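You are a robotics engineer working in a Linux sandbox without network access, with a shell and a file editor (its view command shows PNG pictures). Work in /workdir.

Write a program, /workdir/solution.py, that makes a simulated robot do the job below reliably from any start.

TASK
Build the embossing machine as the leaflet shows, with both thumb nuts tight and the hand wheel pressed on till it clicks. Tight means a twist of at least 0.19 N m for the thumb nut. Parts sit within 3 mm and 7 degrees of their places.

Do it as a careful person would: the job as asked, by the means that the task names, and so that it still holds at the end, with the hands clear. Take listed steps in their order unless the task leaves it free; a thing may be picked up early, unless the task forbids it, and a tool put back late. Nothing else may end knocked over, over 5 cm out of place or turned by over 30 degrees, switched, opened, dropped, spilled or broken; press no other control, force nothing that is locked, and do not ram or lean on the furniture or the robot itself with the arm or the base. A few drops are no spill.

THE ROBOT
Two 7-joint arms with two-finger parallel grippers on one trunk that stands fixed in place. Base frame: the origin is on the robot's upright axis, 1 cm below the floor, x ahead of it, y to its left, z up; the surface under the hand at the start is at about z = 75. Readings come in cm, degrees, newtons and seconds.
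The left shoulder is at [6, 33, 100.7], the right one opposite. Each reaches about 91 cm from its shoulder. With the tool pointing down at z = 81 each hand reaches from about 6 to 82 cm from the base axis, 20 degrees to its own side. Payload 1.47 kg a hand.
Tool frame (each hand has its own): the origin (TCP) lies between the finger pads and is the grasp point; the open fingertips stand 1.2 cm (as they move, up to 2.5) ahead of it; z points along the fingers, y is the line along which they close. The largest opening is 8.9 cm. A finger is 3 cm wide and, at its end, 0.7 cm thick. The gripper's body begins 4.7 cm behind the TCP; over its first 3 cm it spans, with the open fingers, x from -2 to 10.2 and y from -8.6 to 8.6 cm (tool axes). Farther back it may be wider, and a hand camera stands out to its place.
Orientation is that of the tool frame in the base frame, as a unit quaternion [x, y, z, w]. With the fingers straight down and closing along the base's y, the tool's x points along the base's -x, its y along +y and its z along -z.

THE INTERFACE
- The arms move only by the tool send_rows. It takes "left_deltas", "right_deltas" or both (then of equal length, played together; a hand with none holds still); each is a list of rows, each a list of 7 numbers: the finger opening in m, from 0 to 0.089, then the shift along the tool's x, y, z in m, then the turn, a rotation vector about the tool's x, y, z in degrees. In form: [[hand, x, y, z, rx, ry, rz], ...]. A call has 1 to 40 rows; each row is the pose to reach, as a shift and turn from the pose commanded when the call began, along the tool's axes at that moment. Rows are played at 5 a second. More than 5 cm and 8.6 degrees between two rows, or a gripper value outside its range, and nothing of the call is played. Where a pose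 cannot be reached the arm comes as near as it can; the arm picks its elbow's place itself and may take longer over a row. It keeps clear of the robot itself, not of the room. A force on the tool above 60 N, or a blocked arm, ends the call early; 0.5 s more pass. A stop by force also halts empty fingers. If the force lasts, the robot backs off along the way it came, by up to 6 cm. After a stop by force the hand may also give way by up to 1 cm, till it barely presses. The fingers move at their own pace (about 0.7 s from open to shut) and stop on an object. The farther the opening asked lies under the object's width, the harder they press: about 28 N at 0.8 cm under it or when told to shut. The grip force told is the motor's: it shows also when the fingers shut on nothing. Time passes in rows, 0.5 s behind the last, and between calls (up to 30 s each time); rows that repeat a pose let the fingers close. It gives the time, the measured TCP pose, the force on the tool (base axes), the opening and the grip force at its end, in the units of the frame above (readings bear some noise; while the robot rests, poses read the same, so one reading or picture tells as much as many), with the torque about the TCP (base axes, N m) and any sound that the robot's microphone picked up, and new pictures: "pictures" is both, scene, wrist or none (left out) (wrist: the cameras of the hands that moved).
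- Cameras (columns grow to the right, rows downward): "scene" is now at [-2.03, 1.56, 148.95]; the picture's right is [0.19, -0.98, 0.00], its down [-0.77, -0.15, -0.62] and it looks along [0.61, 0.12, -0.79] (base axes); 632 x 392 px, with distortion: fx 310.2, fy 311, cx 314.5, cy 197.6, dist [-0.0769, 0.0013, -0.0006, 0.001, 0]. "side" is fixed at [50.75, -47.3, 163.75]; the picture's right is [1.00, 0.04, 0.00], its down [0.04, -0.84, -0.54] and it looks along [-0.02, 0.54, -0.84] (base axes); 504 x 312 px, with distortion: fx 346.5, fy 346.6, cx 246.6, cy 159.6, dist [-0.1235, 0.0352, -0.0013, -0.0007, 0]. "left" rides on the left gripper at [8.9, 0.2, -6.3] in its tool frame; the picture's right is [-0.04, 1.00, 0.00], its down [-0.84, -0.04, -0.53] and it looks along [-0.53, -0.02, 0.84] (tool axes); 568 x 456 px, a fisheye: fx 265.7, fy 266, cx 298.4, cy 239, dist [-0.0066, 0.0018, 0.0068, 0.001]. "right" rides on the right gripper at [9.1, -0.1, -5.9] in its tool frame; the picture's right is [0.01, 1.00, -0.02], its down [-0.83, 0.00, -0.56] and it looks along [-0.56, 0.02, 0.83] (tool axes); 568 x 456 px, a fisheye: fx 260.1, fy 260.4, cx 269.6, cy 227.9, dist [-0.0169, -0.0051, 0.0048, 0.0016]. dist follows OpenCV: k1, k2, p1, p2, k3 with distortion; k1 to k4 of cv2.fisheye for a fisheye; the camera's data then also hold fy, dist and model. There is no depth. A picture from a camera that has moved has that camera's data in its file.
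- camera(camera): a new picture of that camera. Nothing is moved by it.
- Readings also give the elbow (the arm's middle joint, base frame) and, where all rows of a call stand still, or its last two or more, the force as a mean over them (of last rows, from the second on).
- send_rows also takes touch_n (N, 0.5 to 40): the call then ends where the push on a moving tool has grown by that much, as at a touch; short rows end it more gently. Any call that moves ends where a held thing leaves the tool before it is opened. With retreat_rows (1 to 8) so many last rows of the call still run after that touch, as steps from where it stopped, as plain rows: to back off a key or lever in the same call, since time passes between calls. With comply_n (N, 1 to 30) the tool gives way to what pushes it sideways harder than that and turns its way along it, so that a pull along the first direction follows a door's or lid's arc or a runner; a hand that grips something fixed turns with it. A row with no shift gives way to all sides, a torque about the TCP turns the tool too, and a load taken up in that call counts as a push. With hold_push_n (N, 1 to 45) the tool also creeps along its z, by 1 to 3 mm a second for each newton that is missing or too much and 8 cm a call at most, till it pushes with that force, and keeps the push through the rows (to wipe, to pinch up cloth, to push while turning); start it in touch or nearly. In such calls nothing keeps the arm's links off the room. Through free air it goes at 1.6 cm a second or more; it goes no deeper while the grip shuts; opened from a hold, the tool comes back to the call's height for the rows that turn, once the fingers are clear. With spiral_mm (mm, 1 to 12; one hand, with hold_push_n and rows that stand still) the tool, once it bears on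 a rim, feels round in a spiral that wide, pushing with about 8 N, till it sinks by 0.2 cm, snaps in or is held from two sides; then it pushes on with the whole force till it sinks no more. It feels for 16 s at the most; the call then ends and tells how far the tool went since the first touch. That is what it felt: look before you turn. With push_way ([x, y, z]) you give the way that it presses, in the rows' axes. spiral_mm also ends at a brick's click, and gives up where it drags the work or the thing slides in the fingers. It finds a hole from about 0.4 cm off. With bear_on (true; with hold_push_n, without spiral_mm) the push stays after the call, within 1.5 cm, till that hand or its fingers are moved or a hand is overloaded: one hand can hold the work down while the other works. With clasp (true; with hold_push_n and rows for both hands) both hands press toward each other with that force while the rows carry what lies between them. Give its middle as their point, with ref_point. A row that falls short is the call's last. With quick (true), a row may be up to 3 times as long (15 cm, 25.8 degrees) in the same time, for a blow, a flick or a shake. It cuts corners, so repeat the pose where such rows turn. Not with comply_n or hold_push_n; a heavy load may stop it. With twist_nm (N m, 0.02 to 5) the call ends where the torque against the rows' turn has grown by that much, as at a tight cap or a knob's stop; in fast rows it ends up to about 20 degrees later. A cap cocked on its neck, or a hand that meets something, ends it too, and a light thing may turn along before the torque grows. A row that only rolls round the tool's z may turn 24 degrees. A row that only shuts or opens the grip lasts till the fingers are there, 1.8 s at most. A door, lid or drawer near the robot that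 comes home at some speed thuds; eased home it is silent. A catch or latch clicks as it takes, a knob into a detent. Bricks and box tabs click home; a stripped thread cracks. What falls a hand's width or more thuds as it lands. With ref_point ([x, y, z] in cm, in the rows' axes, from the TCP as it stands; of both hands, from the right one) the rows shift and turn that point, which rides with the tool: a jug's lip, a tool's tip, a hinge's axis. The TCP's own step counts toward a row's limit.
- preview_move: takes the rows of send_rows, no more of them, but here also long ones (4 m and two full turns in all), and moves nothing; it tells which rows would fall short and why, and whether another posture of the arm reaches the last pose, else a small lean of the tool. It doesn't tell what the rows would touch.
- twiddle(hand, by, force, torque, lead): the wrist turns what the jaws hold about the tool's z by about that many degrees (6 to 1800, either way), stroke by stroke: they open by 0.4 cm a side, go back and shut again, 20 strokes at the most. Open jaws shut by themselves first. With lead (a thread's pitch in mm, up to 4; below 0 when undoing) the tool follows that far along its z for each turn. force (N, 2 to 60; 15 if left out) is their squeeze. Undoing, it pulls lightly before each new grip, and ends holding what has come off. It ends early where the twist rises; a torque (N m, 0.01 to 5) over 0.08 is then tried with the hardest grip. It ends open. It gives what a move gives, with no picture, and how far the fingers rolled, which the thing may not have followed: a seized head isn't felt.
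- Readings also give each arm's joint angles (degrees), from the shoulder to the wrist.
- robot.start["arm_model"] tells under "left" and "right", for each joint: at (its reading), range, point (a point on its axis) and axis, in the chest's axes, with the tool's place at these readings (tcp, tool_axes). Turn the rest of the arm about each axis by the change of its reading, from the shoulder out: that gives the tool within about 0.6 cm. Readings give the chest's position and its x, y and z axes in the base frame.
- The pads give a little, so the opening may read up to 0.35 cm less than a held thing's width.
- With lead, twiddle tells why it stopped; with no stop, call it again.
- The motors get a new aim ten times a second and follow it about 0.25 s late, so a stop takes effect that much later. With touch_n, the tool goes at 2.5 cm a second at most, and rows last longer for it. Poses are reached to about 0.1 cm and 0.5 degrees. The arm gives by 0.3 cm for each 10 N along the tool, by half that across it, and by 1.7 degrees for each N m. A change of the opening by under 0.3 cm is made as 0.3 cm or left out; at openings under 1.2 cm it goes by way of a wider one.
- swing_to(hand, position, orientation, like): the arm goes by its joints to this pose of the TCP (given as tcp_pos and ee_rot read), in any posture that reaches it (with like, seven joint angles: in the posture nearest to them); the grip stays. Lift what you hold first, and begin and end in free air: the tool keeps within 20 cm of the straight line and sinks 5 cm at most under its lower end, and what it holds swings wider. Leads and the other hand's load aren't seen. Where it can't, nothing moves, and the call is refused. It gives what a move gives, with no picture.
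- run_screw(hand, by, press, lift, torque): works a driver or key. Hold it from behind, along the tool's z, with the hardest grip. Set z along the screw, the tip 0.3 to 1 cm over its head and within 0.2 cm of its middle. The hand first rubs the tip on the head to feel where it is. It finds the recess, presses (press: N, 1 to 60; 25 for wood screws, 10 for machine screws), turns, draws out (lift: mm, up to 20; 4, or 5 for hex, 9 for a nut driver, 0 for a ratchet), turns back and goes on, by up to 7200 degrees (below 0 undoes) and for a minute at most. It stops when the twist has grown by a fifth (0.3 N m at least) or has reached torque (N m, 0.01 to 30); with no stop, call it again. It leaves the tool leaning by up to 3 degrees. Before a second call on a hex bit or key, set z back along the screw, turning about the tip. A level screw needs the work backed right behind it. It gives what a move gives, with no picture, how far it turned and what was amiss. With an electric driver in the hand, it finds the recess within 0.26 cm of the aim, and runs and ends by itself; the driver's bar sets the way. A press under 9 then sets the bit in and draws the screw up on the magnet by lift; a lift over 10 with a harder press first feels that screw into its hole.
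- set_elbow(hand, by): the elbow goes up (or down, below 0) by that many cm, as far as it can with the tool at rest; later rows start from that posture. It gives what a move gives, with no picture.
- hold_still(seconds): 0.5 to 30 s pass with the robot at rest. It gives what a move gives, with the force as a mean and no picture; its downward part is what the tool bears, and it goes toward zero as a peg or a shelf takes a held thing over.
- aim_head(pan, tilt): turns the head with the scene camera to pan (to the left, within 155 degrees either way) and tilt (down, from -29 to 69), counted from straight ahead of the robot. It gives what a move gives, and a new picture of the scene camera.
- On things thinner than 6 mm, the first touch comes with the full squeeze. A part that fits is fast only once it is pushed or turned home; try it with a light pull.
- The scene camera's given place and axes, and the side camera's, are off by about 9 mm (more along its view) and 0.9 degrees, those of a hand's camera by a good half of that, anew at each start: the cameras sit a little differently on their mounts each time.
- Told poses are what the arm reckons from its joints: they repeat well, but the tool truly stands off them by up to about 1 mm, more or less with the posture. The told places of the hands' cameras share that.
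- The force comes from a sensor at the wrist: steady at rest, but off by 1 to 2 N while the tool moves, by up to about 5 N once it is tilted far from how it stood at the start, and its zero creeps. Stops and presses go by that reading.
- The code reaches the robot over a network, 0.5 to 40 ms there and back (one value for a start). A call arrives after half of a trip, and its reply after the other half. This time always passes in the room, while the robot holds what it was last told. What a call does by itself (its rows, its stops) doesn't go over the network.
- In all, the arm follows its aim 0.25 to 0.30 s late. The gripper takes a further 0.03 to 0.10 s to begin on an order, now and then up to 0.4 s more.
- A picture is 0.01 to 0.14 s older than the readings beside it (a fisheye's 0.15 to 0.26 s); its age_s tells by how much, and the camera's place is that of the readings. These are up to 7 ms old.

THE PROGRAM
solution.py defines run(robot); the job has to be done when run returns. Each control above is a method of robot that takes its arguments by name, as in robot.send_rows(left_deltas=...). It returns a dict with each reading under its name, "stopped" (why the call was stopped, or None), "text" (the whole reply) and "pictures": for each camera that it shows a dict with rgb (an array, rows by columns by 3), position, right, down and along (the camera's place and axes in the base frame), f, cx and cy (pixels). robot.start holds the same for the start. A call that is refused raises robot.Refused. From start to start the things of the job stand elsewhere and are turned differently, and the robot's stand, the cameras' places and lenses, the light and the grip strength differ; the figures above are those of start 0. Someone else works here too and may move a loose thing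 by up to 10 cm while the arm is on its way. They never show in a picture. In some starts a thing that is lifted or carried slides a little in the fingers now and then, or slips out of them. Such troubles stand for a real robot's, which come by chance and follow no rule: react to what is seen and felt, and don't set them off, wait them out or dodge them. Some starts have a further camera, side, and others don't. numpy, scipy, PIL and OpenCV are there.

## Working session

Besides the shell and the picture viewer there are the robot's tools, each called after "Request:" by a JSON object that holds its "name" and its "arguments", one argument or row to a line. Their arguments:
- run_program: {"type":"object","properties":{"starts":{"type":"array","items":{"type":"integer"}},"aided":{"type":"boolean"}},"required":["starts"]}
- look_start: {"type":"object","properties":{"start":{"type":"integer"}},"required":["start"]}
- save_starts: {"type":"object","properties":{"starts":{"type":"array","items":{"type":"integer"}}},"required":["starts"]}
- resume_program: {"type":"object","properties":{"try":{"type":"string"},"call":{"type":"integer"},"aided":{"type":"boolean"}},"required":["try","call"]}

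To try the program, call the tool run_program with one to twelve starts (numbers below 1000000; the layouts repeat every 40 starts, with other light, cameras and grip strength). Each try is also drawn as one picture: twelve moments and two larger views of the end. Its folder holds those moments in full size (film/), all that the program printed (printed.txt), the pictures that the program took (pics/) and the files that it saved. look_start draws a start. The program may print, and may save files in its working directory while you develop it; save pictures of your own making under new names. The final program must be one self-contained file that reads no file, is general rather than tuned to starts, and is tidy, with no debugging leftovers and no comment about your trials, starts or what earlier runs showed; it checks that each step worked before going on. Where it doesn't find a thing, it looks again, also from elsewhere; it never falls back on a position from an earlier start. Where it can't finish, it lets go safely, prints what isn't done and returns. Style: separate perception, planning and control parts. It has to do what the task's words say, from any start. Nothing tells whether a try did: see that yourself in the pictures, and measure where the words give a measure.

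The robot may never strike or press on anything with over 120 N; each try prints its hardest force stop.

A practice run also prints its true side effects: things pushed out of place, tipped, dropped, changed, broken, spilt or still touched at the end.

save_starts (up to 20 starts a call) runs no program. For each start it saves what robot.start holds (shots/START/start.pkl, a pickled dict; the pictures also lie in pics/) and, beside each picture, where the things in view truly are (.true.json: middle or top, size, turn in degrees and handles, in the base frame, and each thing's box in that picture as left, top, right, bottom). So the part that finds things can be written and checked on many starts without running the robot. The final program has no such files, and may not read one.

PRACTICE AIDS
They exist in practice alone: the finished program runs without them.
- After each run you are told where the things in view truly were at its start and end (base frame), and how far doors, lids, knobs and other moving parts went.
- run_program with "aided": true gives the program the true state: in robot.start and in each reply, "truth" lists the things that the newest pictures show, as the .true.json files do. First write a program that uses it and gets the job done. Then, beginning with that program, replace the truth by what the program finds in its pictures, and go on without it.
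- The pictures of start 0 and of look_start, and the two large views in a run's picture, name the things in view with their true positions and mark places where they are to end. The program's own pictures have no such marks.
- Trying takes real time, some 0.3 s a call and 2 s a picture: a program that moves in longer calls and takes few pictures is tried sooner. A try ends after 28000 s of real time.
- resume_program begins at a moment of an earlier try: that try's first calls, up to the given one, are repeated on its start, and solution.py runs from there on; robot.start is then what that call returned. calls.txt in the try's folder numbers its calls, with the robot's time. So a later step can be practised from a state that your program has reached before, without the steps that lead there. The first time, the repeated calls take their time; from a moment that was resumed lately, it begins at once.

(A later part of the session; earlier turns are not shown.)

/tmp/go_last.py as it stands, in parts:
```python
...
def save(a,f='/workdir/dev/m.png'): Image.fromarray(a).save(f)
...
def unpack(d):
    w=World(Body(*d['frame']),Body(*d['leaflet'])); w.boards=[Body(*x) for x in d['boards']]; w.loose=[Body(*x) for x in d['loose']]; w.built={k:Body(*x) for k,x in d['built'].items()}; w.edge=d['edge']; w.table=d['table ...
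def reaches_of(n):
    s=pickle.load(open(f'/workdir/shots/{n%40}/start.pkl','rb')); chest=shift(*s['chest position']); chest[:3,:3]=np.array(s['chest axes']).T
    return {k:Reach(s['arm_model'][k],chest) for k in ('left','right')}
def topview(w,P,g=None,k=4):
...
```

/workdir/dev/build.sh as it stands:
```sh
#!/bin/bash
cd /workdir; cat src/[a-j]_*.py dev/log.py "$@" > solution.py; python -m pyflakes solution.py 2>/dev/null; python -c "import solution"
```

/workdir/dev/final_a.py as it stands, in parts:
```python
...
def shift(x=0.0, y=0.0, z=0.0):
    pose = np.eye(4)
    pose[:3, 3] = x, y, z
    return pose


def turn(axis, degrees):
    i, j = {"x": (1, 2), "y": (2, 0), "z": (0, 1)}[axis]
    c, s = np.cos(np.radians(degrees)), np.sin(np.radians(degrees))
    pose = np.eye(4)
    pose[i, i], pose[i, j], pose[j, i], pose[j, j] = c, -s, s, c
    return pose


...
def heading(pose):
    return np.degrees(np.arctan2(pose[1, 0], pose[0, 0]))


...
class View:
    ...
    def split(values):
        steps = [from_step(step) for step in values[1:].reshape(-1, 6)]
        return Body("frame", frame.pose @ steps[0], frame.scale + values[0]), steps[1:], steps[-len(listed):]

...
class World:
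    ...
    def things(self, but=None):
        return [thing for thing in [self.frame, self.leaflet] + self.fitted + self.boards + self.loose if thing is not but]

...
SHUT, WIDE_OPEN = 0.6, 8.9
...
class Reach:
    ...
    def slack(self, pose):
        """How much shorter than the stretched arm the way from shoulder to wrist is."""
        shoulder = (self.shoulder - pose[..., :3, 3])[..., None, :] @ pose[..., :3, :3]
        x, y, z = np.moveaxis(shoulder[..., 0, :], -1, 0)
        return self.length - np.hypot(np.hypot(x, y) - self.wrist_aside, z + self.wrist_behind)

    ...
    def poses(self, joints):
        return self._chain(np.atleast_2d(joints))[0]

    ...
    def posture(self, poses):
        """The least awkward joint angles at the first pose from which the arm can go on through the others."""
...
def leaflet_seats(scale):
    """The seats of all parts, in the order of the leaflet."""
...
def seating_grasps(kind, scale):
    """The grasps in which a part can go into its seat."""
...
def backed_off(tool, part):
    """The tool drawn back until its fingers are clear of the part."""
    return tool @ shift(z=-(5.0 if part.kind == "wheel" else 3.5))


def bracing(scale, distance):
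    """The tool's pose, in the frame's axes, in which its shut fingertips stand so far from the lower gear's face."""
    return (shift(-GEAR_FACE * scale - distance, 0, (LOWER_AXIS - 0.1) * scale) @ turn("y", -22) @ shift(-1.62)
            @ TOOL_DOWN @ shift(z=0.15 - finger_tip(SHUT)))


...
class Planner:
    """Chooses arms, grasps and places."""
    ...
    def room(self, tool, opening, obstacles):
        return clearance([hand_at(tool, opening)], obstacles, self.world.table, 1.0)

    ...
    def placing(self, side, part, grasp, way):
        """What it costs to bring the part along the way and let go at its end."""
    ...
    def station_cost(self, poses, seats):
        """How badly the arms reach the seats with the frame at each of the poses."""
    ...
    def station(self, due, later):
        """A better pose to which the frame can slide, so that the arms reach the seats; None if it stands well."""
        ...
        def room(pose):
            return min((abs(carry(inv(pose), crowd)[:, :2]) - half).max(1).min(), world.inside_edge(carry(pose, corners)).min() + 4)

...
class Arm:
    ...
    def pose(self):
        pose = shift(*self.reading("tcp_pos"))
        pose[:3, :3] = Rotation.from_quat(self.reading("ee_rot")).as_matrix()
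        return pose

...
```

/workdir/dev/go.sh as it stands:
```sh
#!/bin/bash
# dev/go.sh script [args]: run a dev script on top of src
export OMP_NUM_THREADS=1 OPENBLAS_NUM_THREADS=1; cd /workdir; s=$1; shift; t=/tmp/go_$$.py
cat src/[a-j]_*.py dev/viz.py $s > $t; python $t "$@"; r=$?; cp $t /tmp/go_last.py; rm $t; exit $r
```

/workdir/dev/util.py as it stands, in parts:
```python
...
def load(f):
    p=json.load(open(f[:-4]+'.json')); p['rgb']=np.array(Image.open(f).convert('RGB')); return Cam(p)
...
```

```bash
cd /workdir && cat src/b_shapes.py && dev/build.sh && wc -l solution.py
```

```text
# The kit's measures at scale 1. The scale itself is measured in the pictures.
DECK, UPRIGHT_IN, UPRIGHT_OUT, SLOT_FOOT, UPRIGHT_TOP, STUD_TOP = 1.62, 5.0, 5.8, 3.95, 10.0, 11.8
STUD, HANDLE = np.array([5.4, 1.7]), np.array([2.73, 0.62])
POCKET_Y = 5.4
NUT_FLAT = 45
BOARD = 0.6
JOURNAL, BLOCK_HEIGHT, BRIDGE_PLATE, NUT_HEIGHT, NUT_WIDTH = 1.0, 1.95, 0.55, 1.5, 2.5
LONG_SHAFT_END, SHORT_SHAFT_END, HUB_END = 8.2, 6.75, -2.25
BLOCK_SEAT, FLANGE_FACE, GEAR_FACE = 5.125, -0.175, 6.62
ROLLER_BOARD_KINDS = ("long roller", "short roller", "bridge")
COLOURS = {"frame": "purple", "wheel": "purple", "block": "brass", "nut": "dark", "roller board": "dark",
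           "fittings board": "dark", "bridge": "white", "platform": "white"}
# Marks of eight points that look dark, then eight that look lighter.
NUT_TOP_MARK = lathe("z", ((NUT_HEIGHT, 0.1), (NUT_HEIGHT, 0.65)), sides=8)
NUT_COLLAR_MARK = lathe("z", ((0, 0.1), (0, 0.52)), sides=8)
GEAR_MARK = lathe("x", ((-6.27, 1.1), (6.3, 0.25)), sides=8)
# The ways in which a part can lie on level ground, the upright one first.
RESTS = {"block": [np.eye(4), turn("y", -90), turn("y", 90), turn("y", 25.6) @ turn("x", 90)],
         "nut": [np.eye(4), turn("x", 90), turn("x", 180)],
         "platform": [np.eye(4), turn("x", 90), turn("y", 90), turn("x", 180)],
         "bridge": [np.eye(4), turn("x", 139)],
         "wheel": [np.eye(4), turn("y", -39), turn("y", -90), turn("y", 113)],
         **dict.fromkeys(("long roller", "short roller"), [np.eye(4)])}


def frame_solids():
    solids = [box((-7.15, 7.15), (-8.66, 8.66), (0.0, DECK))]
    prong = ((0.55, SLOT_FOOT), (2.6, SLOT_FOOT), (2.6, UPRIGHT_TOP), (0.75, UPRIGHT_TOP), (0.55, UPRIGHT_TOP - 0.42))
    for a in (-1, 1):
        upright, rim = (a * UPRIGHT_IN, a * UPRIGHT_OUT), (DECK, DECK + 0.55)
        solids.append(box(upright, (-2.6, 2.6), (DECK, SLOT_FOOT)))
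        solids.append(lathe("z", ((UPRIGHT_TOP, 0.3), (STUD_TOP - 0.2, 0.3), (STUD_TOP, 0.12)), a * STUD, 12))
        for b in (-1, 1):
            solids.append(np.array([(x, b * y, z) for x in upright for y, z in prong]))
            solids.append(box((b * 4.08, b * 4.38), a * POCKET_Y + np.array([-2.58, 2.58]), rim))
            solids.append(box((-4.38, 4.38), a * POCKET_Y + b * np.array([2.58, 2.88]), rim))
    return solids


def roller_solids(shaft_end):
    pieces = ((-4.39, 4.39, 1.3, 32), (-6.75, shaft_end, 0.5, 16), (-GEAR_FACE, -5.92, 1.5, 20), (6.04, 6.62, 0.7, 20))
    return [lathe("x", ((a, radius), (b, radius)), sides=sides) for a, b, radius, sides in pieces]


def wheel_solids():
    return [lathe("x", ((HUB_END, 1.0), (-0.5, 1.0))),
            lathe("x", ((-0.5, 2.4), (-0.3, 2.6), (0.5, 2.6), (0.7, 2.4)), sides=36),
            lathe("x", ((0.7, 0.47), (2.23, 0.47)), (0.0, -1.82), 12)]


def roller_board_solids():
    cradles = [box((x - 0.4, x + 0.4), (y + side * 1.2, y + side * 1.8), (BOARD, 2.2))
               for x in (-3.4, 3.4) for y in (-7.55, -0.9) for side in (-1, 1)]
    rails = [box((x - 0.4, x + 0.4), (4.1, 9.1), (BOARD, 1.4)) for x in (-3.0, 3.0)]
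    return [box((-9.0, 9.0), (-11.0, 11.0), (0.05, BOARD))] + cradles + rails


def fittings_board_solids():
    pegs = [lathe("z", ((BOARD, 0.24), (1.4, 0.24)), (x, -4.0), 12) for x in (2.5, 7.5)]
    return [box((-10.5, 10.5), (-11.0, 11.0), (0.05, BOARD)), box((-8.6, -7.85), (-4.5, -2.5), (BOARD, 5.2))] + pegs


@lru_cache(None)
def kit_shape(kind):
    if kind == "bridge":
        solids = [box((-6.6, 6.6), (-2.7, 2.7), (0, BRIDGE_PLATE)), box(*zip(-HANDLE, HANDLE), (BRIDGE_PLATE, 2.38))]
        return Shape(solids, 0.25, [(np.r_[a * STUD, BRIDGE_PLATE], 0.35) for a in (-1, 1)])
    if kind == "nut":
        collar, knob = lathe("z", ((0, 0.7), (0.4, 0.7))), lathe("z", ((0.4, 1.3), (NUT_HEIGHT, 1.3)))
        return Shape([collar, knob], 0.15, [(np.r_[0, 0, NUT_HEIGHT], 0.33), (np.zeros(3), 0.33, -1.0)])
    if kind == "shaft end":
        shape = Shape([lathe("x", ((SHORT_SHAFT_END, 0.5), (LONG_SHAFT_END - 0.1, 0.5)), sides=16)], 0.1)
        shape.sharp[:] = False
        shape.watched = shape.points[:, 0] > SHORT_SHAFT_END + 0.3
        return shape
    solids, spacing = {
        "frame": (frame_solids(), 0.3),
        "long roller": (roller_solids(LONG_SHAFT_END), 0.25),
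        "short roller": (roller_solids(SHORT_SHAFT_END), 0.25),
        "block": ([box((-0.675, -0.18), (-0.89, 0.89), (0.05, 1.9)), box((-0.18, 0.675), (-0.48, 0.48), (0.05, 1.9))], 0.1),
        "platform": ([box((-3.99, 3.99), (-2.48, 2.48), (3.62, 3.97))]
                     + [box((a * 3.49, a * 3.99), (-2.48, 2.48), (0.05, 3.62)) for a in (-1, 1)], 0.25),
        "wheel": (wheel_solids(), 0.25),
        "roller board": (roller_board_solids(), 0.5),
        "fittings board": (fittings_board_solids(), 0.5),
        "leaflet": ([np.vstack([box((-21, 21), (-9.65, 4.2), (0,)), box((-21, 21), (3.6, 4.2), (26.4,))])], 1.0),
    }[kind]
    return Shape(solids, spacing)


def symmetries(kind, scale):
    """The turns after which a part looks the same."""
    if kind == "block":
        return [np.eye(4), shift(z=BLOCK_HEIGHT * scale) @ turn("x", 180)]
    if kind == "nut":
        return [turn("z", yaw) for yaw in range(0, 360, NUT_FLAT)]
    if kind.endswith("roller"):
        return [turn("x", roll) for roll in range(-30, 31, 15)]
    return [turn("x", roll) for roll in range(0, 360, 30)] if kind == "wheel" else [np.eye(4), turn("z", 180)]


def laid_flat(part, level):
    """The part as it comes to lie on that level, on the face that is nearest to being down."""
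    poses = [part.pose @ inv(same) for same in symmetries(part.kind, part.scale)]
    pose, up = max(((pose, pose[:3, :3] @ rest[2, :3]) for rest in RESTS[part.kind] for pose in poses), key=lambda way: round(way[1][2], 6))
    righting = unit(np.cross(up, (0, 0, 1))) * np.degrees(np.arccos(min(up[2], 1.0)))
    return part.at(set_on(part, np.r_[part.middle[:2], level], from_step(np.r_[0, 0, 0, righting]) @ pose))


def finger_tip(opening):
    """How far the fingertips stand ahead of the TCP; they swing on links 5.5 cm long."""
    return np.sqrt(5.5 ** 2 - (opening / 2 - 0.9) ** 2) - 3.0


@lru_cache(None)
def pads_shape(opening):
    """The outline of the fingers' ends."""
    tip, solids = finger_tip(opening), []
    for side in (-1, 1):
        inner, outer, rib = side * (opening / 2 + np.array([0.02, 0.7, 1.35]))
        solids.append(np.vstack([box((-1.45, 1.45), (inner,), (tip - 3.9, tip - 0.07)),
                                 box((-1.62, 1.62), (outer,), (tip - 3.9, tip - 0.18))]))
        solids.append(box((-0.87, 0.87), ((inner + outer) / 2, rib), (tip - 3.9, tip - 1.15)))
    shape = Shape(solids, 0.12)
    shape.sharp[:] = False
    shape.watched = shape.points[:, 2] > tip - 3.2
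    return shape


@lru_cache(None)
def hand_shape(opening, with_camera=True):
    """Housing and wrist, the camera with its bracket and the box opposite them, fingers and links, in the tool's axes."""
    tip = finger_tip(opening)
    solids = [np.vstack([box((-2.2, 2.2), (-5.0, 5.0), (-4.7,)), box((-3.7, 3.7), (-4.4, 4.4), (-15.0,))]),
              lathe("z", ((-15.0, 4.5), (-30.0, 5.5)), sides=8)]
    if with_camera:
        solids.append(box((7.5, 11.0), (-1.7, 1.7), (-9.2, -4.5)))
        solids.append(np.vstack([box((8.6,), (-0.8, 0.8), (-9.2, -6.0)), box((2.0,), (-0.8, 0.8), (-12.9, -6.0))]))
        solids.append(box((-6.0, -2.0), (-1.8, 1.8), (-13.5, -7.7)))
    for side in (-1, 1):
        def outward(*offsets):
            return side * (opening / 2 + np.array(offsets))
        solids.append(box((-1.52, 1.52), outward(0.0, 0.75), (tip - 4.0, tip)))
        solids.append(box((-0.9, 0.9), outward(0.3, 1.38), (tip - 4.0, tip - 1.05)))
        solids.append(np.vstack([box((-1.55, 1.55), outward(0.45, 1.5), (tip - 3.8,)),
                                 box((-1.55, 1.55), (side * 1.4, side * 2.6), (-7.3,))]))
        solids.append(np.vstack([box((-0.8, 0.8), outward(0.6, 1.4), (tip - 3.8,)),
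                                 box((-0.8, 0.8), outward(1.0, 4.6), (tip - 6.4, tip - 7.6))]))
    return Shape(solids, 0.5)


2528 solution.py
```

Request:
{"name": "run_program", "arguments": {
  "starts": [111,110]
}}

```text
start 111: the program ran to its end; ended at 2336 s after 1041 calls; force stops 0; side effects: none; picture: runs/056_start111/film.png
truly, at the start (base frame, cm): long roller middle [64.9, 22.2, 77.5], turned -5.0 degrees; short roller middle [71.2, 22.4, 77.5], turned -5.0 degrees; top bridge middle [79.0, 19.2, 77.5], turned -99.0 degrees; bearing block middle [60.2, -28.9, 76.5], turned 76.0 degrees; bearing block middle [47.2, -20.6, 75.9], turned -124.0 degrees; bearing block middle [49.3, -39.9, 76.5], turned 38.0 degrees; bearing block middle [57.1, -39.5, 76.5], turned -35.0 degrees; feed platform middle [65.1, -29.2, 77.4], turned 80.0 degrees; feed platform middle [66.3, -40.5, 77.2], turned -75.0 degrees; thumb nut middle [51.9, -33.9, 76.2], turned 108.0 degrees; thumb nut middle [52.5, -37.9, 76.2], turned -74.0 degrees; hand wheel middle [55.3, -27.0, 78.7], turned 86.0 degrees; embosser frame middle [63.4, -1.7, 80.6], turned -73.0 degrees; fittings board middle [58.3, -32.5, 77.4], turned -94.0 degrees; roller board middle [72.3, 22.0, 76.0], turned -95.0 degrees
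truly, at the end (base frame, cm): long roller middle [60.2, -5.1, 79.3], turned 16.0 degrees; short roller middle [60.0, -4.4, 82.2], turned 16.0 degrees; top bridge middle [60.1, -4.6, 85.8], turned -74.0 degrees; bearing block middle [61.4, -9.3, 83.6], turned -73.0 degrees; bearing block middle [61.4, -9.3, 80.8], turned -73.0 degrees; bearing block middle [58.7, 0.1, 80.8], turned 108.0 degrees; bearing block middle [58.7, 0.1, 83.6], turned 107.0 degrees; feed platform middle [55.1, 8.9, 76.9], turned 0.0 degrees; feed platform middle [66.3, -40.5, 77.2], turned -75.0 degrees; thumb nut middle [63.1, -9.1, 85.9], turned -172.0 degrees; thumb nut middle [57.1, -0.1, 85.9], turned 8.0 degrees; hand wheel middle [55.3, -27.0, 78.6], turned 86.0 degrees
The nut is tightened to 0.32 N m.
The nut is tightened to 0.32 N m.
rear feed platform: there is no way to take the rear feed platform to its place
rear feed platform: there is no way to take the rear feed platform to its place
rear feed platform: there is no way to take the rear feed platform to its place
rear feed platform: there is no way to take the rear feed platform to its place
Not done: rear feed platform, front feed platform, hand wheel

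start 110: the program ran to its end; ended at 1506 s after 807 calls; force stops 0; side effects: none; picture: runs/056_start110/film.png
truly, at the start (base frame, cm): long roller middle [51.9, 18.4, 76.8], turned 171.0 degrees; short roller middle [58.9, 18.1, 76.8], turned 171.0 degrees; top bridge middle [68.0, 17.7, 76.8], turned -107.0 degrees; bearing block middle [43.0, -24.0, 75.6], turned -87.0 degrees; bearing block middle [40.5, -28.3, 75.6], turned 14.0 degrees; bearing block middle [38.9, -42.3, 75.6], turned -41.0 degrees; bearing block middle [51.0, -43.6, 75.6], turned -51.0 degrees; feed platform middle [56.9, -29.1, 76.7], turned -167.0 degrees; feed platform middle [58.1, -39.3, 76.7], turned -53.0 degrees; thumb nut middle [40.1, -38.7, 75.4], turned 12.0 degrees; thumb nut middle [49.9, -37.9, 75.4], turned 73.0 degrees; hand wheel middle [46.7, -28.0, 78.1], turned 81.0 degrees; fittings board middle [49.4, -34.4, 76.7], turned -99.0 degrees; embosser frame middle [57.3, -8.6, 80.2], turned -138.0 degrees; roller board middle [59.8, 17.7, 75.2], turned -99.0 degrees
truly, at the end (base frame, cm): long roller middle [56.9, -9.4, 78.8], turned 134.0 degrees; short roller middle [57.5, -8.8, 82.0], turned 134.0 degrees; top bridge middle [57.3, -9.1, 86.0], turned 44.0 degrees; bearing block middle [53.3, -12.8, 83.5], turned -136.0 degrees; bearing block middle [61.2, -5.2, 80.4], turned 44.0 degrees; feed platform middle [61.2, -13.2, 78.0], turned -137.0 degrees; feed platform middle [53.3, -4.8, 78.0], turned 44.0 degrees; thumb nut middle [60.2, -3.8, 86.1], turned -66.0 degrees; thumb nut middle [54.4, -14.4, 86.1], turned -158.0 degrees; hand wheel middle [50.7, -15.5, 78.8], turned -45.0 degrees; fittings board middle [49.4, -34.4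, 76.7], turned -99.0 degrees
upper bearing block at the wheel end: the fingers missed the block
The nut is tightened to 0.35 N m.
The nut is tightened to 0.34 N m.
The machine is built.
```

```bash
cd /workdir && ls runs/056_start111 | head -60 && cat dev/viz.py && cat dev/log.py && grep -n "checkpoint\|^==\|state" runs/056_start111/log.txt | tail -20
```

```text
calls.txt
film
film.png
log.txt
pics
printed.txt
solution.py
state_1039.pkl
state_119.pkl
state_125.pkl
state_145.pkl
state_151.pkl
state_174.pkl
state_180.pkl
state_223.pkl
state_229.pkl
state_270.pkl
state_276.pkl
state_299.pkl
state_305.pkl
state_328.pkl
state_475.pkl
state_495.pkl
state_51.pkl
state_638.pkl
state_740.pkl
state_842.pkl
state_88.pkl
state_943.pkl
state_95.pkl
views.pkl
import json,glob,pickle,time,sys
from PIL import Image
np.set_printoptions(precision=3,suppress=True,linewidth=170)
def loadpic(f):
    p=json.load(open(f[:-4]+'.json')); p['rgb']=np.array(Image.open(f).convert('RGB')); return p
def tile(ims,cols):
    h=max(i.shape[0] for i in ims);w=max(i.shape[1] for i in ims)
    W=np.zeros((h*((len(ims)+cols-1)//cols),w*cols,3),np.uint8)
    for k,i in enumerate(ims): W[h*(k//cols):h*(k//cols)+i.shape[0],w*(k%cols):w*(k%cols)+i.shape[1]]=i
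    return W
def save(a,f='/workdir/dev/m.png'): Image.fromarray(a).save(f)
def draw(v,bodies,size=450,screens=(),gamma=1.3,focus=None,half=None,dots=True):
    outs=[v.outline(b,screens)[1] for b in bodies]
    if isinstance(focus,str): c=np.array(v.rgb.shape[1::-1])/2; h=c[0]
    elif focus is not None: c=v.pixels(np.asarray(focus,float)); h=half
    else:
        P=outs[0] if len(outs[0]) else np.array([[0,0],[568,456.]]); c=(P.min(0)+P.max(0))/2; h=half or np.ptp(P,axis=0).max()/2+10
    k=size/(2*h); sg=-1 if v.fisheye else 1
    M=np.array([[sg*k,0,size/2-sg*k*c[0]],[0,sg*k,size/2-sg*k*c[1]]])
    im=cv2.warpAffine((255*(v.rgb/255)**(1/gamma)).astype(np.uint8),M,(size,size),flags=cv2.INTER_CUBIC)
    for n,P in enumerate(outs if dots else []):
        for p in P@M[:,:2].T+M[:,2]:
            if k>1.5: cv2.circle(im,(int(p[0]*16),int(p[1]*16)),14,[(0,255,0),(255,0,0),(0,255,255),(255,255,0)][n%4],-1,cv2.LINE_AA,4)
            elif 0<=p[0]<size-1 and 0<=p[1]<size-1: im[int(p[1]+.5),int(p[0]+.5)]=[(0,255,0),(255,0,0),(0,255,255),(255,255,0)][n%4]
    return im
def truth(s):
    th={}
    for f in glob.glob(f'/workdir/shots/{s}/pics/*.true.json'):
        for t in json.load(open(f))['things']: th[(t['name'],tuple(t['centre']))]=t
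    return list(th.values())

def records(run):
    out=[]
    with open(f'/workdir/runs/{run}/views.pkl','rb') as f:
        while True:
            try: out.append(pickle.load(f))
            except EOFError: break
    return out
def mkview(r,err='rec'):
    p=dict(r['picture']); p['rgb']=cv2.imdecode(p['rgb'],1)
    v=View(p,r['tool'],r['opening'],r['err'] if isinstance(err,str) else err); v.tag=r['tag']; return v
def raw(r):
    im=cv2.imdecode(r['picture']['rgb'],1)
    return np.ascontiguousarray(im[::-1,::-1]) if r['tool'] is not None else im
def alltruth(R):
    T={}
    for r in R:
        for t in r['truth'] or []: T[(t['name'],tuple(t['centre']))]=t
    return list(T.values())
def named(T,n): return [t for t in T if t['name']==n]
SETS=[r.split('/')[-1] for r in sorted(glob.glob('/workdir/runs/01[01]_*'))]
def dataset(run):
    R=records(run); T=alltruth(R); have={t['name'] for t in T}; T+=[t for t in truth(int(run.split('start')[1])%40) if t['name'] not in have]
    E,F,s=pickle.load(open('/workdir/dev/cal5.pkl','rb'))[run]
    V=[mkview(r,None if r['tool'] is None else E[r['tag']=='right']) for r in R]
    return V,T,Body('frame',F,s)
def tbody(t,kind,s=1.): return Body(kind,shift(*t['centre'][:2],t['foot_top_z'][0])@turn('z',t['yaw']),s)
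NM={'platform':'feed platform','bridge':'top bridge','wheel':'hand wheel','nut':'thumb nut','block':'bearing block','frame':'embosser frame'}
def pack(w):
    b=lambda x:(x.kind,x.pose,x.scale)
    return dict(frame=b(w.frame),leaflet=b(w.leaflet),boards=[b(x) for x in w.boards],loose=[b(x) for x in w.loose],built={k:b(x) for k,x in w.built.items()},edge=w.edge,table=w.table)
def unpack(d):
    w=World(Body(*d['frame']),Body(*d['leaflet'])); w.boards=[Body(*x) for x in d['boards']]; w.loose=[Body(*x) for x in d['loose']]; w.built={k:Body(*x) for k,x in d['built'].items()}; w.edge=d['edge']; w.table=d['table']; return w
def reaches_of(n):
    s=pickle.load(open(f'/workdir/shots/{n%40}/start.pkl','rb')); chest=shift(*s['chest position']); chest[:3,:3]=np.array(s['chest axes']).T
    return {k:Reach(s['arm_model'][k],chest) for k in ('left','right')}
def topview(w,P,g=None,k=4):
    im=np.full((100*k//2+60,130*k,3),255,np.uint8); px=lambda p:(int((65-p[1])*k),int((98-p[0])*k))
    for b in w.things()+([w.frame.at(g)] if g is not None else []):
        for s in b.shape.solids:
            c=cv2.convexHull(np.array([px(p) for p in carry(b.placement,s)])); cv2.polylines(im,[c],True,(255,0,0) if g is not None and b.pose is g else (0,0,0),1)
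    p,n=w.edge; t=np.array([-n[1],n[0],0]); cv2.line(im,px(p-70*t),px(p+70*t),(0,150,0),1)
    for r in P.reaches.values():
        for h,col in((3,(0,0,255)),(16,(0,200,255))):
            R=max(d for d in np.arange(50,80,.25) if r.slack(shift(r.shoulder[0]+d,r.shoulder[1],w.table+h)@TOOL_DOWN)>.8); cv2.circle(im,px(r.shoulder),int(R*k),col,1)
    return im
note=lambda *a: print(">>",*a) if "-v" in sys.argv else None
import pickle as _pk, time as _time
np.set_printoptions(precision=2, suppress=True, linewidth=200)
_VIEWS = []
_init = View.__init__
def _logged(self, picture, tool=None, opening=None, mount_error=None):
    _init(self, picture, tool, opening, mount_error)
    p = dict(picture); p['rgb'] = cv2.imencode('.png', np.asarray(picture['rgb'], np.uint8))[1]
    self.number = len(_VIEWS); _VIEWS.append(0)
    with open('views.pkl', 'ab') as f: _pk.dump(dict(picture=p, tool=tool, opening=opening, err=mount_error, tag=_TAG[0], truth=_TRUTH[0], state=_state()), f)
View.__init__ = _logged
_TAG = ['']; _TRUTH = [None]; _N = [0]
_call = Link.call
def _lc(self, control, **a):
    _N[0] += 1
    try: r = _call(self, control, **a)
    except Trouble as e:
        with open('log.txt', 'a') as f: f.write(f'#{_N[0]} {e}\n')
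        raise
    if 'truth' in r and r.get('pictures'): _TRUTH[0] = r['truth']
    side = a.get('hand') or a.get('camera') or ('left' if 'left_deltas' in a else 'right')
    if control == 'camera': _TAG[0] = side
    with open('log.txt', 'a') as f:
        o = {k: (round(v, 2) if isinstance(v, float) else v) for k, v in a.items() if not k.endswith('deltas') and k not in ('position', 'orientation', 'like', 'hand')}
        f.write(f"#{_N[0]} t={r.get('time')} {control} {side} n={len(a.get(side + '_deltas', []))} {o} ")
        if side + '_tcp_pos' in r and control != 'camera':
            f.write(f"p={r[side + '_tcp_pos']} F={r.get(side + '_mean force', r[side + '_contact_force'])} M={r[side + '_ft_torque']} w={r[side + '_grip_width']}/{r[side + '_grip_force']} q={[round(q) for q in r[side + '_joint angles']]}")
        if control == 'camera': f.write(f'view {len(_VIEWS)}')
        extra = [l for l in r['text'].split('\n') if not l.startswith(('left_', 'right_', 'chest', 'head pan', 'time', 'left joints', 'right joints', 'pictures'))]
        f.write(f" {extra if extra else ''}\n")
    return r
Link.call = _lc
def note(*a):
    with open('log.txt', 'a') as f: print('>>', *a, file=f)

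_B = [None]; _binit = Bench.__init__
def _bi(self, robot): _binit(self, robot); _B[0] = self
Bench.__init__ = _bi
def _state():
    B = _B[0]; b = lambda x: x and (x.kind, x.pose, x.scale)
    if not B or not B.world: return None
    w = B.world
    return dict(frame=b(w.frame), leaflet=b(w.leaflet), boards=[b(x) for x in w.boards], loose=[b(x) for x in w.loose], built={k: b(x) for k, x in w.built.items()}, edge=w.edge, table=w.table,
                arms={s: dict(mount_error=a.mount_error, grip=a.grip, load=b(a.load), load_width=getattr(a, 'load_width', 0)) for s, a in B.arms.items()}, parked=[a.side for a in B.parked], model=B.link.robot.start['arm_model'])
def checkpoint(builder, name, *extra):
    note('=====', name, 'call', _N[0], 'cpu', round(_time.process_time()))
    with open(f'state_{_N[0]}.pkl', 'wb') as f: _pk.dump(dict(_state(), extra=extra, name=name), f)
_NM = {'platform': 'feed platform', 'bridge': 'top bridge', 'wheel': 'hand wheel', 'nut': 'thumb nut', 'block': 'bearing block', 'frame': 'embosser frame'}
def off_truth(b):
    T = [t for t in _TRUTH[0] or [] if t['name'] == _NM.get(b.kind, b.kind)]
    if not T: return ''
    t = min(T, key=lambda t: norm(b.middle - t['centre']))
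    return f"true-est {(np.array(t['centre']) - b.middle) @ _B[0].world.frame.pose[:3, :3]} yaw {wrap(t['yaw'] - heading(b.pose), 90):.1f} tilt {t['tilt']}"
```

```bash
cd /workdir && cat > dev/p111.py <<'E'
d=pickle.load(open('runs/056_start111/state_638.pkl','rb')); print(d['name'])
w=unpack(d); P=Planner(w,reaches_of(111))
print('scale',w.scale,'frame',w.frame.pose[:3,3],heading(w.frame.pose),'leaflet',w.leaflet.pose[:3,3])
seats=leaflet_seats(w.scale)
for seat in seats[-3:-1]:
    print(seat.name, P.station_cost(w.frame.pose[None],[seat]))
    part=[p for p in w.loose if p.kind=='platform'][0]
    offs=seat.way@w.frame.pose[:3,:3].T
    goal=w.frame.pose@seat.poses[0]
    for n,g in enumerate(seating_grasps('platform',w.scale)):
        way=[shift(*o)@goal for o in offs]+[goal]
        tools=[p@g.carried for p in way]; obst=w.things(but=part); op=min(g.width+.7,WIDE_OPEN)
        tools.append(backed_off(tools[-1],part))
        rooms=[P.room(t,op,obst) for t in tools]
        print(-40+10*(n//2),n%2,np.array(rooms),[(s,round(float(min(r.slack(t) for t in tools)),1),round(r.posture(tools)[1],1),round(P.placing(s,part,g,way),1)) for s,r in P.reaches.items()])
save(topview(w,P,k=6))
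E
dev/go.sh dev/p111.py
```

```text
rear feed platform
scale 0.958868541505794 frame [60.119 -4.616 75.04 ] -73.86602708310345 leaflet [ 94.439 -19.852  75.026]
rear feed platform [1.932]
-40 0 [-1.583 -2.241 -2.599 -0.944] [('left', 11.8, np.float64(0.0), inf), ('right', 19.2, np.float64(1.1), inf)]
-40 1 [-1.583 -2.241 -2.599 -0.944] [('left', 11.8, np.float64(0.0), inf), ('right', 19.2, np.float64(1.1), inf)]
-30 0 [-0.94  -1.46  -2.173 -0.588] [('left', 10.0, np.float64(0.0), inf), ('right', 16.6, np.float64(1.0), inf)]
-30 1 [-0.94  -1.46  -2.173 -0.588] [('left', 10.0, np.float64(0.0), inf), ('right', 16.6, np.float64(1.0), inf)]
-20 0 [-0.681 -0.989 -0.994 -0.513] [('left', 7.7, np.float64(0.0), inf), ('right', 13.2, np.float64(0.5), inf)]
-20 1 [-0.451 -0.989 -0.994 -0.513] [('left', 7.7, np.float64(0.0), inf), ('right', 13.2, np.float64(0.0), inf)]
-10 0 [ 0.066 -0.595 -0.744 -0.283] [('left', 5.1, np.float64(0.0), inf), ('right', 9.1, np.float64(1.0), inf)]
-10 1 [ 0.35  -0.595 -0.744 -0.283] [('left', 5.1, np.float64(0.0), inf), ('right', 9.1, np.float64(0.0), inf)]
0 0 [ 0.51   0.186 -0.402  0.819] [('left', 2.1, np.float64(0.0), inf), ('right', 4.8, np.float64(1.4), inf)]
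0 1 [1.    0.186 0.017 0.819] [('left', 2.1, np.float64(0.0), inf), ('right', 4.8, np.float64(0.0), inf)]
10 0 [0.914 0.635 0.499 1.   ] [('left', -1.1, np.float64(inf), np.float64(inf)), ('right', 0.3, np.float64(inf), np.float64(inf))]
10 1 [1. 1. 1. 1.] [('left', -1.1, np.float64(inf), np.float64(inf)), ('right', 0.3, np.float64(2.1), np.float64(2.1))]
20 0 [1.    0.9   0.346 1.   ] [('left', -4.6, np.float64(inf), np.float64(inf)), ('right', -4.5, np.float64(inf), np.float64(inf))]
20 1 [1.    0.9   0.897 1.   ] [('left', -4.6, np.float64(inf), np.float64(inf)), ('right', -4.5, np.float64(inf), np.float64(inf))]
30 0 [1.    0.911 0.905 1.   ] [('left', -8.2, np.float64(inf), np.float64(inf)), ('right', -9.4, np.float64(inf), np.float64(inf))]
30 1 [1.    0.911 0.905 1.   ] [('left', -8.2, np.float64(inf), np.float64(inf)), ('right', -9.4, np.float64(inf), np.float64(inf))]
40 0 [1.    0.835 0.833 1.   ] [('left', -11.7, np.float64(inf), np.float64(inf)), ('right', -14.1, np.float64(inf), np.float64(inf))]
40 1 [1.    0.835 0.833 1.   ] [('left', -11.7, np.float64(inf), np.float64(inf)), ('right', -14.1, np.float64(inf), np.float64(inf))]
front feed platform [0.]
-40 0 [1.    0.835 0.833 1.   ] [('left', 17.2, np.float64(0.0), np.float64(0.0)), ('right', 30.2, np.float64(1.5), np.float64(1.5))]
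-40 1 [1.    0.835 0.833 1.   ] [('left', 17.2, np.float64(0.0), np.float64(0.0)), ('right', 30.2, np.float64(1.5), np.float64(1.5))]
-30 0 [1.    0.911 0.905 1.   ] [('left', 16.0, np.float64(0.0), np.float64(0.0)), ('right', 27.8, np.float64(1.5), np.float64(1.5))]
-30 1 [1.    0.911 0.905 1.   ] [('left', 16.0, np.float64(0.0), np.float64(0.0)), ('right', 27.8, np.float64(1.5), np.float64(1.5))]
-20 0 [1.    0.9   0.897 1.   ] [('left', 14.2, np.float64(0.0), np.float64(0.0)), ('right', 24.5, np.float64(0.9), np.float64(0.9))]
-20 1 [1.    0.9   0.346 1.   ] [('left', 14.2, np.float64(0.0), np.float64(0.9)), ('right', 24.5, np.float64(0.9), np.float64(1.8))]
-10 0 [1. 1. 1. 1.] [('left', 12.0, np.float64(0.0), np.float64(0.0)), ('right', 20.5, np.float64(1.0), np.float64(1.0))]
-10 1 [0.914 0.635 0.499 1.   ] [('left', 12.0, np.float64(0.0), np.float64(4.0)), ('right', 20.5, np.float64(0.0), np.float64(4.0))]
0 0 [1.    0.188 0.015 0.816] [('left', 9.2, np.float64(0.0), inf), ('right', 15.9, np.float64(1.2), inf)]
0 1 [ 0.51   0.188 -0.402  0.816] [('left', 9.2, np.float64(0.0), inf), ('right', 15.9, np.float64(0.0), inf)]
10 0 [ 0.349 -0.605 -0.752 -0.283] [('left', 6.1, np.float64(0.0), inf), ('right', 10.8, np.float64(1.4), inf)]
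10 1 [ 0.066 -0.605 -0.752 -0.283] [('left', 6.1, np.float64(0.0), inf), ('right', 10.8, np.float64(0.0), inf)]
20 0 [-0.443 -0.977 -0.995 -0.513] [('left', 2.8, np.float64(0.0), inf), ('right', 5.7, np.float64(1.5), inf)]
20 1 [-0.681 -0.977 -0.995 -0.513] [('left', 2.8, np.float64(0.0), inf), ('right', 5.7, np.float64(0.0), inf)]
30 0 [-0.944 -1.46  -2.173 -0.557] [('left', -0.4, np.float64(inf), inf), ('right', 0.9, np.float64(2.8), inf)]
30 1 [-0.944 -1.46  -2.173 -0.557] [('left', -0.4, np.float64(inf), inf), ('right', 0.9, np.float64(0.8), inf)]
40 0 [-1.583 -2.241 -2.599 -0.939] [('left', -3.6, np.float64(inf), inf), ('right', -3.7, np.float64(inf), inf)]
40 1 [-1.583 -2.241 -2.599 -0.939] [('left', -3.6, np.float64(inf), inf), ('right', -3.7, np.float64(inf), inf)]
```

View /workdir/dev/m.png

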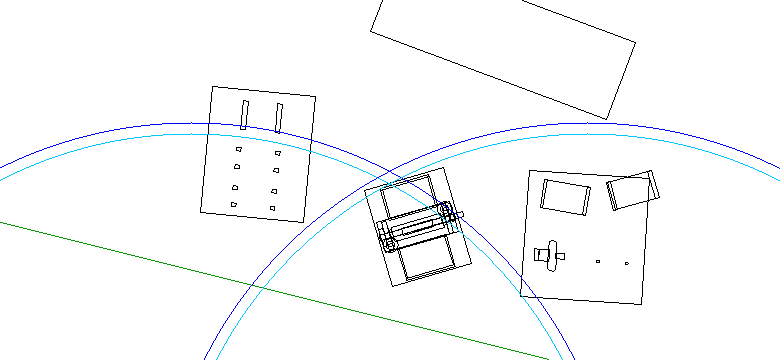

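```bash
cd /workdir && grep "=====" runs/056_start110/log.txt | tail -8 && cat > dev/p110.py <<'E'
import re
n=[l.split()[-3] for l in open('runs/056_start110/log.txt') if '===== hand wheel call' in l][0]
d=pickle.load(open(f'runs/056_start110/state_{n}.pkl','rb')); print(d['name'])
w=unpack(d); P=Planner(w,reaches_of(110))
print('scale',w.scale,'frame',w.frame.pose[:3,3],heading(w.frame.pose))
seats=leaflet_seats(w.scale); L=P.reaches['left']
for dx,dy,yaw in ((0,0,0),(0.1,-0.1,0),(0.3,-0.3,0),(0,0,-2),(0,0,2),(-1,0,0),(-2,0,0),(0,2,0),(0,0,10),(0,0,20)):
    F=shift(dx,dy)@w.frame.pose@turn('z',yaw)
    clear,close=(F@bracing(w.scale,x) for x in (1.5,.15))
    print((dx,dy,yaw),P.station_cost(F[None],seats[-1:]),round(L.slack(clear),2),round(L.slack(close),2),round(L.slack(F@shift(z=3)@bracing(w.scale,0)),2),L.posture([clear,close]))
g=P.station(seats[-1:],[]); print(g is not None and (g[:3,3],heading(g)))
save(topview(w,P,g,k=6))
E
dev/go.sh dev/p110.py; sed -n 1,200p src/g_arm.py; tail -150 runs/055_start110/calls.txt | cut -c1-150 | head -20
```

```text
>> ===== thumb nut at the wheel end hover call 547 cpu 84
>> ===== rear feed platform call 683 cpu 86
>> ===== rear feed platform hover call 703 cpu 88
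>> ===== front feed platform call 709 cpu 91
>> ===== front feed platform hover call 730 cpu 94
>> ===== hand wheel call 736 cpu 98
>> ===== hand wheel hover call 773 cpu 102
>> ===== built call 805 cpu 106
hand wheel
scale 1.0680651592828498 frame [57.371 -8.996 73.942] -135.5345975586608
(0, 0, 0) [2.467] 0.84 1.35 1.18 (array([23.277, 66.681,  0.   , 40.973, 20.519, 81.602, 63.049]), np.float64(0.8744579320069167))
(0.1, -0.1, 0) [2.86] 0.71 1.22 1.05 (array([23.296, 67.512,  0.   , 39.472, 20.489, 82.224, 63.303]), np.float64(1.0716083126306457))
(0.3, -0.3, 0) [3.646] 0.45 0.96 0.78 (array([23.325, 69.439,  0.   , 35.982, 20.427, 83.677, 63.88 ]), np.float64(1.6074023560026178))
(0, 0, -2) [4.327] 0.17 0.73 0.56 (array([23.316, 72.056,  0.   , 31.099, 20.021, 86.47 , 62.832]), np.float64(inf))
(0, 0, 2) [0.586] 1.51 1.98 1.8 (array([23.205, 63.257,  0.   , 47.27 , 21.028, 78.27 , 63.744]), np.float64(0.26553630295898545))
(-1, 0, 0) [0.] 1.76 2.27 2.09 (array([23.74 , 62.088,  0.   , 49.279, 20.836, 77.974, 62.132]), np.float64(0.14544438325618733))
(-2, 0, 0) [0.] 2.68 3.18 3.0 (array([24.184, 58.595,  0.   , 55.561, 21.154, 75.225, 61.497]), np.float64(0.0))
(0, 2, 0) [0.153] 1.58 2.13 1.95 (array([21.875, 62.799,  0.   , 47.886, 20.447, 79.227, 60.715]), np.float64(0.22492657054595822))
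(0, 0, 10) [0.94] 4.25 4.56 4.37 (array([22.995, 54.091,  0.   , 64.125, 23.148, 68.486, 67.593]), np.float64(0.0))
(0, 0, 20) [1.118] 7.77 7.86 7.65 (array([23.143, 46.031,  0.   , 78.907, 25.955, 58.788, 73.257]), np.float64(0.0))
(array([56.371, -8.996, 73.942]), np.float64(-135.5345975586608))
# =====================================================================================================
# Control: the arms
# =====================================================================================================

class Trouble(Exception):
    """A step did not go as it should."""


class Link:
    """The robot's controls, keeping the latest readings."""

    def __init__(self, robot):
        self.robot, self.reply, self.clicked = robot, robot.start, False

    def call(self, control, **arguments):
        try:
            reply = getattr(self.robot, control)(**arguments)
        except self.robot.Refused as refusal:
            raise Trouble(f"{control} was refused: {refusal}") from refusal
        if "left_tcp_pos" in reply:
            self.reply = reply
        self.clicked |= any(sound in str(reply.get("heard")) for sound in ("snap", "click"))
        return reply

    def persist(self, title, step, attempts, seconds=900):
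        """Tries a step until it goes without trouble, so often and so long at most. Returns whether it did."""
        deadline = self.reply["time"] + seconds
        for _ in range(attempts):
            try:
                step()
                return True
            except Trouble as trouble:
                note('TROUBLE', trouble)
                print(f"{title}: {trouble}")
            if self.reply["time"] > deadline:
                break
        return False


class Arm:
    """One arm with its gripper and camera."""

    def __init__(self, link, side):
        self.link, self.side = link, side
        chest = shift(*link.reply["chest position"])
        chest[:3, :3] = np.array(link.reply["chest axes"]).T
        self.reach = Reach(link.robot.start["arm_model"][side], chest)
        self.grip = min(self.opening, WIDE_OPEN)
        self.mount_error = np.eye(4)
        self.load, self.load_width = None, 0.0

    def reading(self, name):
        return np.array(self.link.reply[f"{self.side}_{name}"], float)

    @property
    def pose(self):
        pose = shift(*self.reading("tcp_pos"))
        pose[:3, :3] = Rotation.from_quat(self.reading("ee_rot")).as_matrix()
        return pose

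    @property
    def joints(self):
        return self.reading("joint angles")

    @property
    def opening(self):
        return float(self.reading("grip_width"))

    @property
    def force(self):
        return self.reading("mean force" if f"{self.side}_mean force" in self.link.reply else "contact_force")

    @property
    def twist(self):
        """The torque against a forward roll of the tool."""
        return -self.reading("ft_torque") @ self.pose[:3, 2]

    @property
    def held(self):
        """The load, which is kept in the tool's axes, at its place in the room."""
        return self.load.at(self.pose @ self.load.pose)

    def rows(self, poses):
        steps = [to_step(inv(self.pose) @ pose) for pose in poses]
        return [[min(self.grip / 100, 0.089), *(step[:3] / 100).tolist(), *step[3:].tolist()] for step in steps]

    def send(self, poses, **options):
        return self.link.call("send_rows", **{f"{self.side}_deltas": self.rows(poses)}, **options)

    def follow(self, way, pace=3.0, spin=8.0, rest=0, **options):
        """Moves through the poses, at most so many cm and degrees a row, and rests for some rows."""
        poses = [self.pose]
        for goal in way:
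            start, (distance, angle) = poses[-1], gap(poses[-1], goal)
            count = int(max(distance / pace, angle / spin)) + 1
            poses += [between(start, goal, (k + 1) / count) for k in range(count)]
        poses = poses[1:] + poses[-1:] * rest
        for first in range(0, len(poses), 40):
            distance, angle = gap(self.pose, poses[first])
            if distance > 4.9 or angle > max(spin, 8.0) + 0.5:
                break
            if self.send(poses[first:first + 40], **options)["stopped"]:
                break
        return self.link.reply

    def move(self, pose, **options):
        return self.follow([pose], **options)

    def roll(self, angle, spin, wait=0, **options):
        """Rolls about the tool's z by at most so many degrees a row, after waiting for some rows."""
        angles = np.r_[np.zeros(wait), np.linspace(0, angle, int(np.ceil(abs(angle) / spin)) + 1)[1:], angle]
        return self.send([self.pose @ turn("z", angle) for angle in angles], **options)

        self.grip = float(np.clip(opening, 0.0, WIDE_OPEN))
        return self.send([self.pose] * 2)

    def shut_on(self, width):
        """Grips a thing of that width with the full force. Returns whether it is between the fingers."""
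        self.set_grip(width - 1.4)
        return -0.5 < self.opening - width < 0.33

    def swing(self, pose, posture):
        return self.link.call("swing_to", hand=self.side, position=pose[:3, 3].tolist(), like=posture.tolist(),
                              orientation=Rotation.from_matrix(pose[:3, :3]).as_quat().tolist())

    def travel(self, pose, posture, room, lowest):
        """Goes through free air to the pose. Where rows don't bring it there in about that posture, a swing does."""
        def way_from_here(level):
            way = plan_way(self.reach, (self.pose, self.joints), (pose, posture), room, level)
            if way is None:
                raise Trouble(f"the {self.side} arm finds no free way")
            return way

        def check(reply):
            if reply["stopped"]:
                raise Trouble(f"the {self.side} arm did not arrive: {reply['stopped']}")

        way = way_from_here(lowest)
        check(self.follow(way.rise + way.crossing + way.descent, rest=2))
        if not near(self.pose, pose, 0.5, 2) or abs(self.joints - posture)[[2, 6]].max() > 15:
            way = way_from_here(lowest + abs(self.joints - posture).max() / 12 - 5)
            if way.rise:
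                check(self.follow(way.rise))
            check(self.swing(way.crossing[-1], way.posture))
            if way.descent:
                check(self.follow(way.descent, rest=2))
        if not near(self.pose, pose, 1, 4):
            raise Trouble(f"the {self.side} arm fell short")

    def look(self):
        """A picture of the hand's camera. It is older than its readings, so the arm comes to rest first."""
        self.link.call("hold_still", seconds=0.5)
        picture = self.link.call("camera", camera=self.side)["pictures"][self.side]
        view = View(picture, self.pose, self.opening, self.mount_error)
        view.riders += [self.held] if self.load else []
        return view


886 1677.3 s send_rows
887 1678.5 s send_rows
888 1680.5 s send_rows
889 1687.8 s send_rows
890 1688.8 s hold_still
891 1688.8 s camera
892 1690.7 s send_rows
893 1691.8 s hold_still
894 1691.8 s camera
895 1693.2 s send_rows
896 1694.3 s hold_still
897 1694.3 s camera
898 1695.8 s send_rows
899 1697.1 s send_rows
900 1706.1 s send_rows
901 1707.2 s swing_to
902 1708.2 s hold_still
903 1708.2 s camera
904 1712.3 s send_rows
905 1713.4 s send_rows
```

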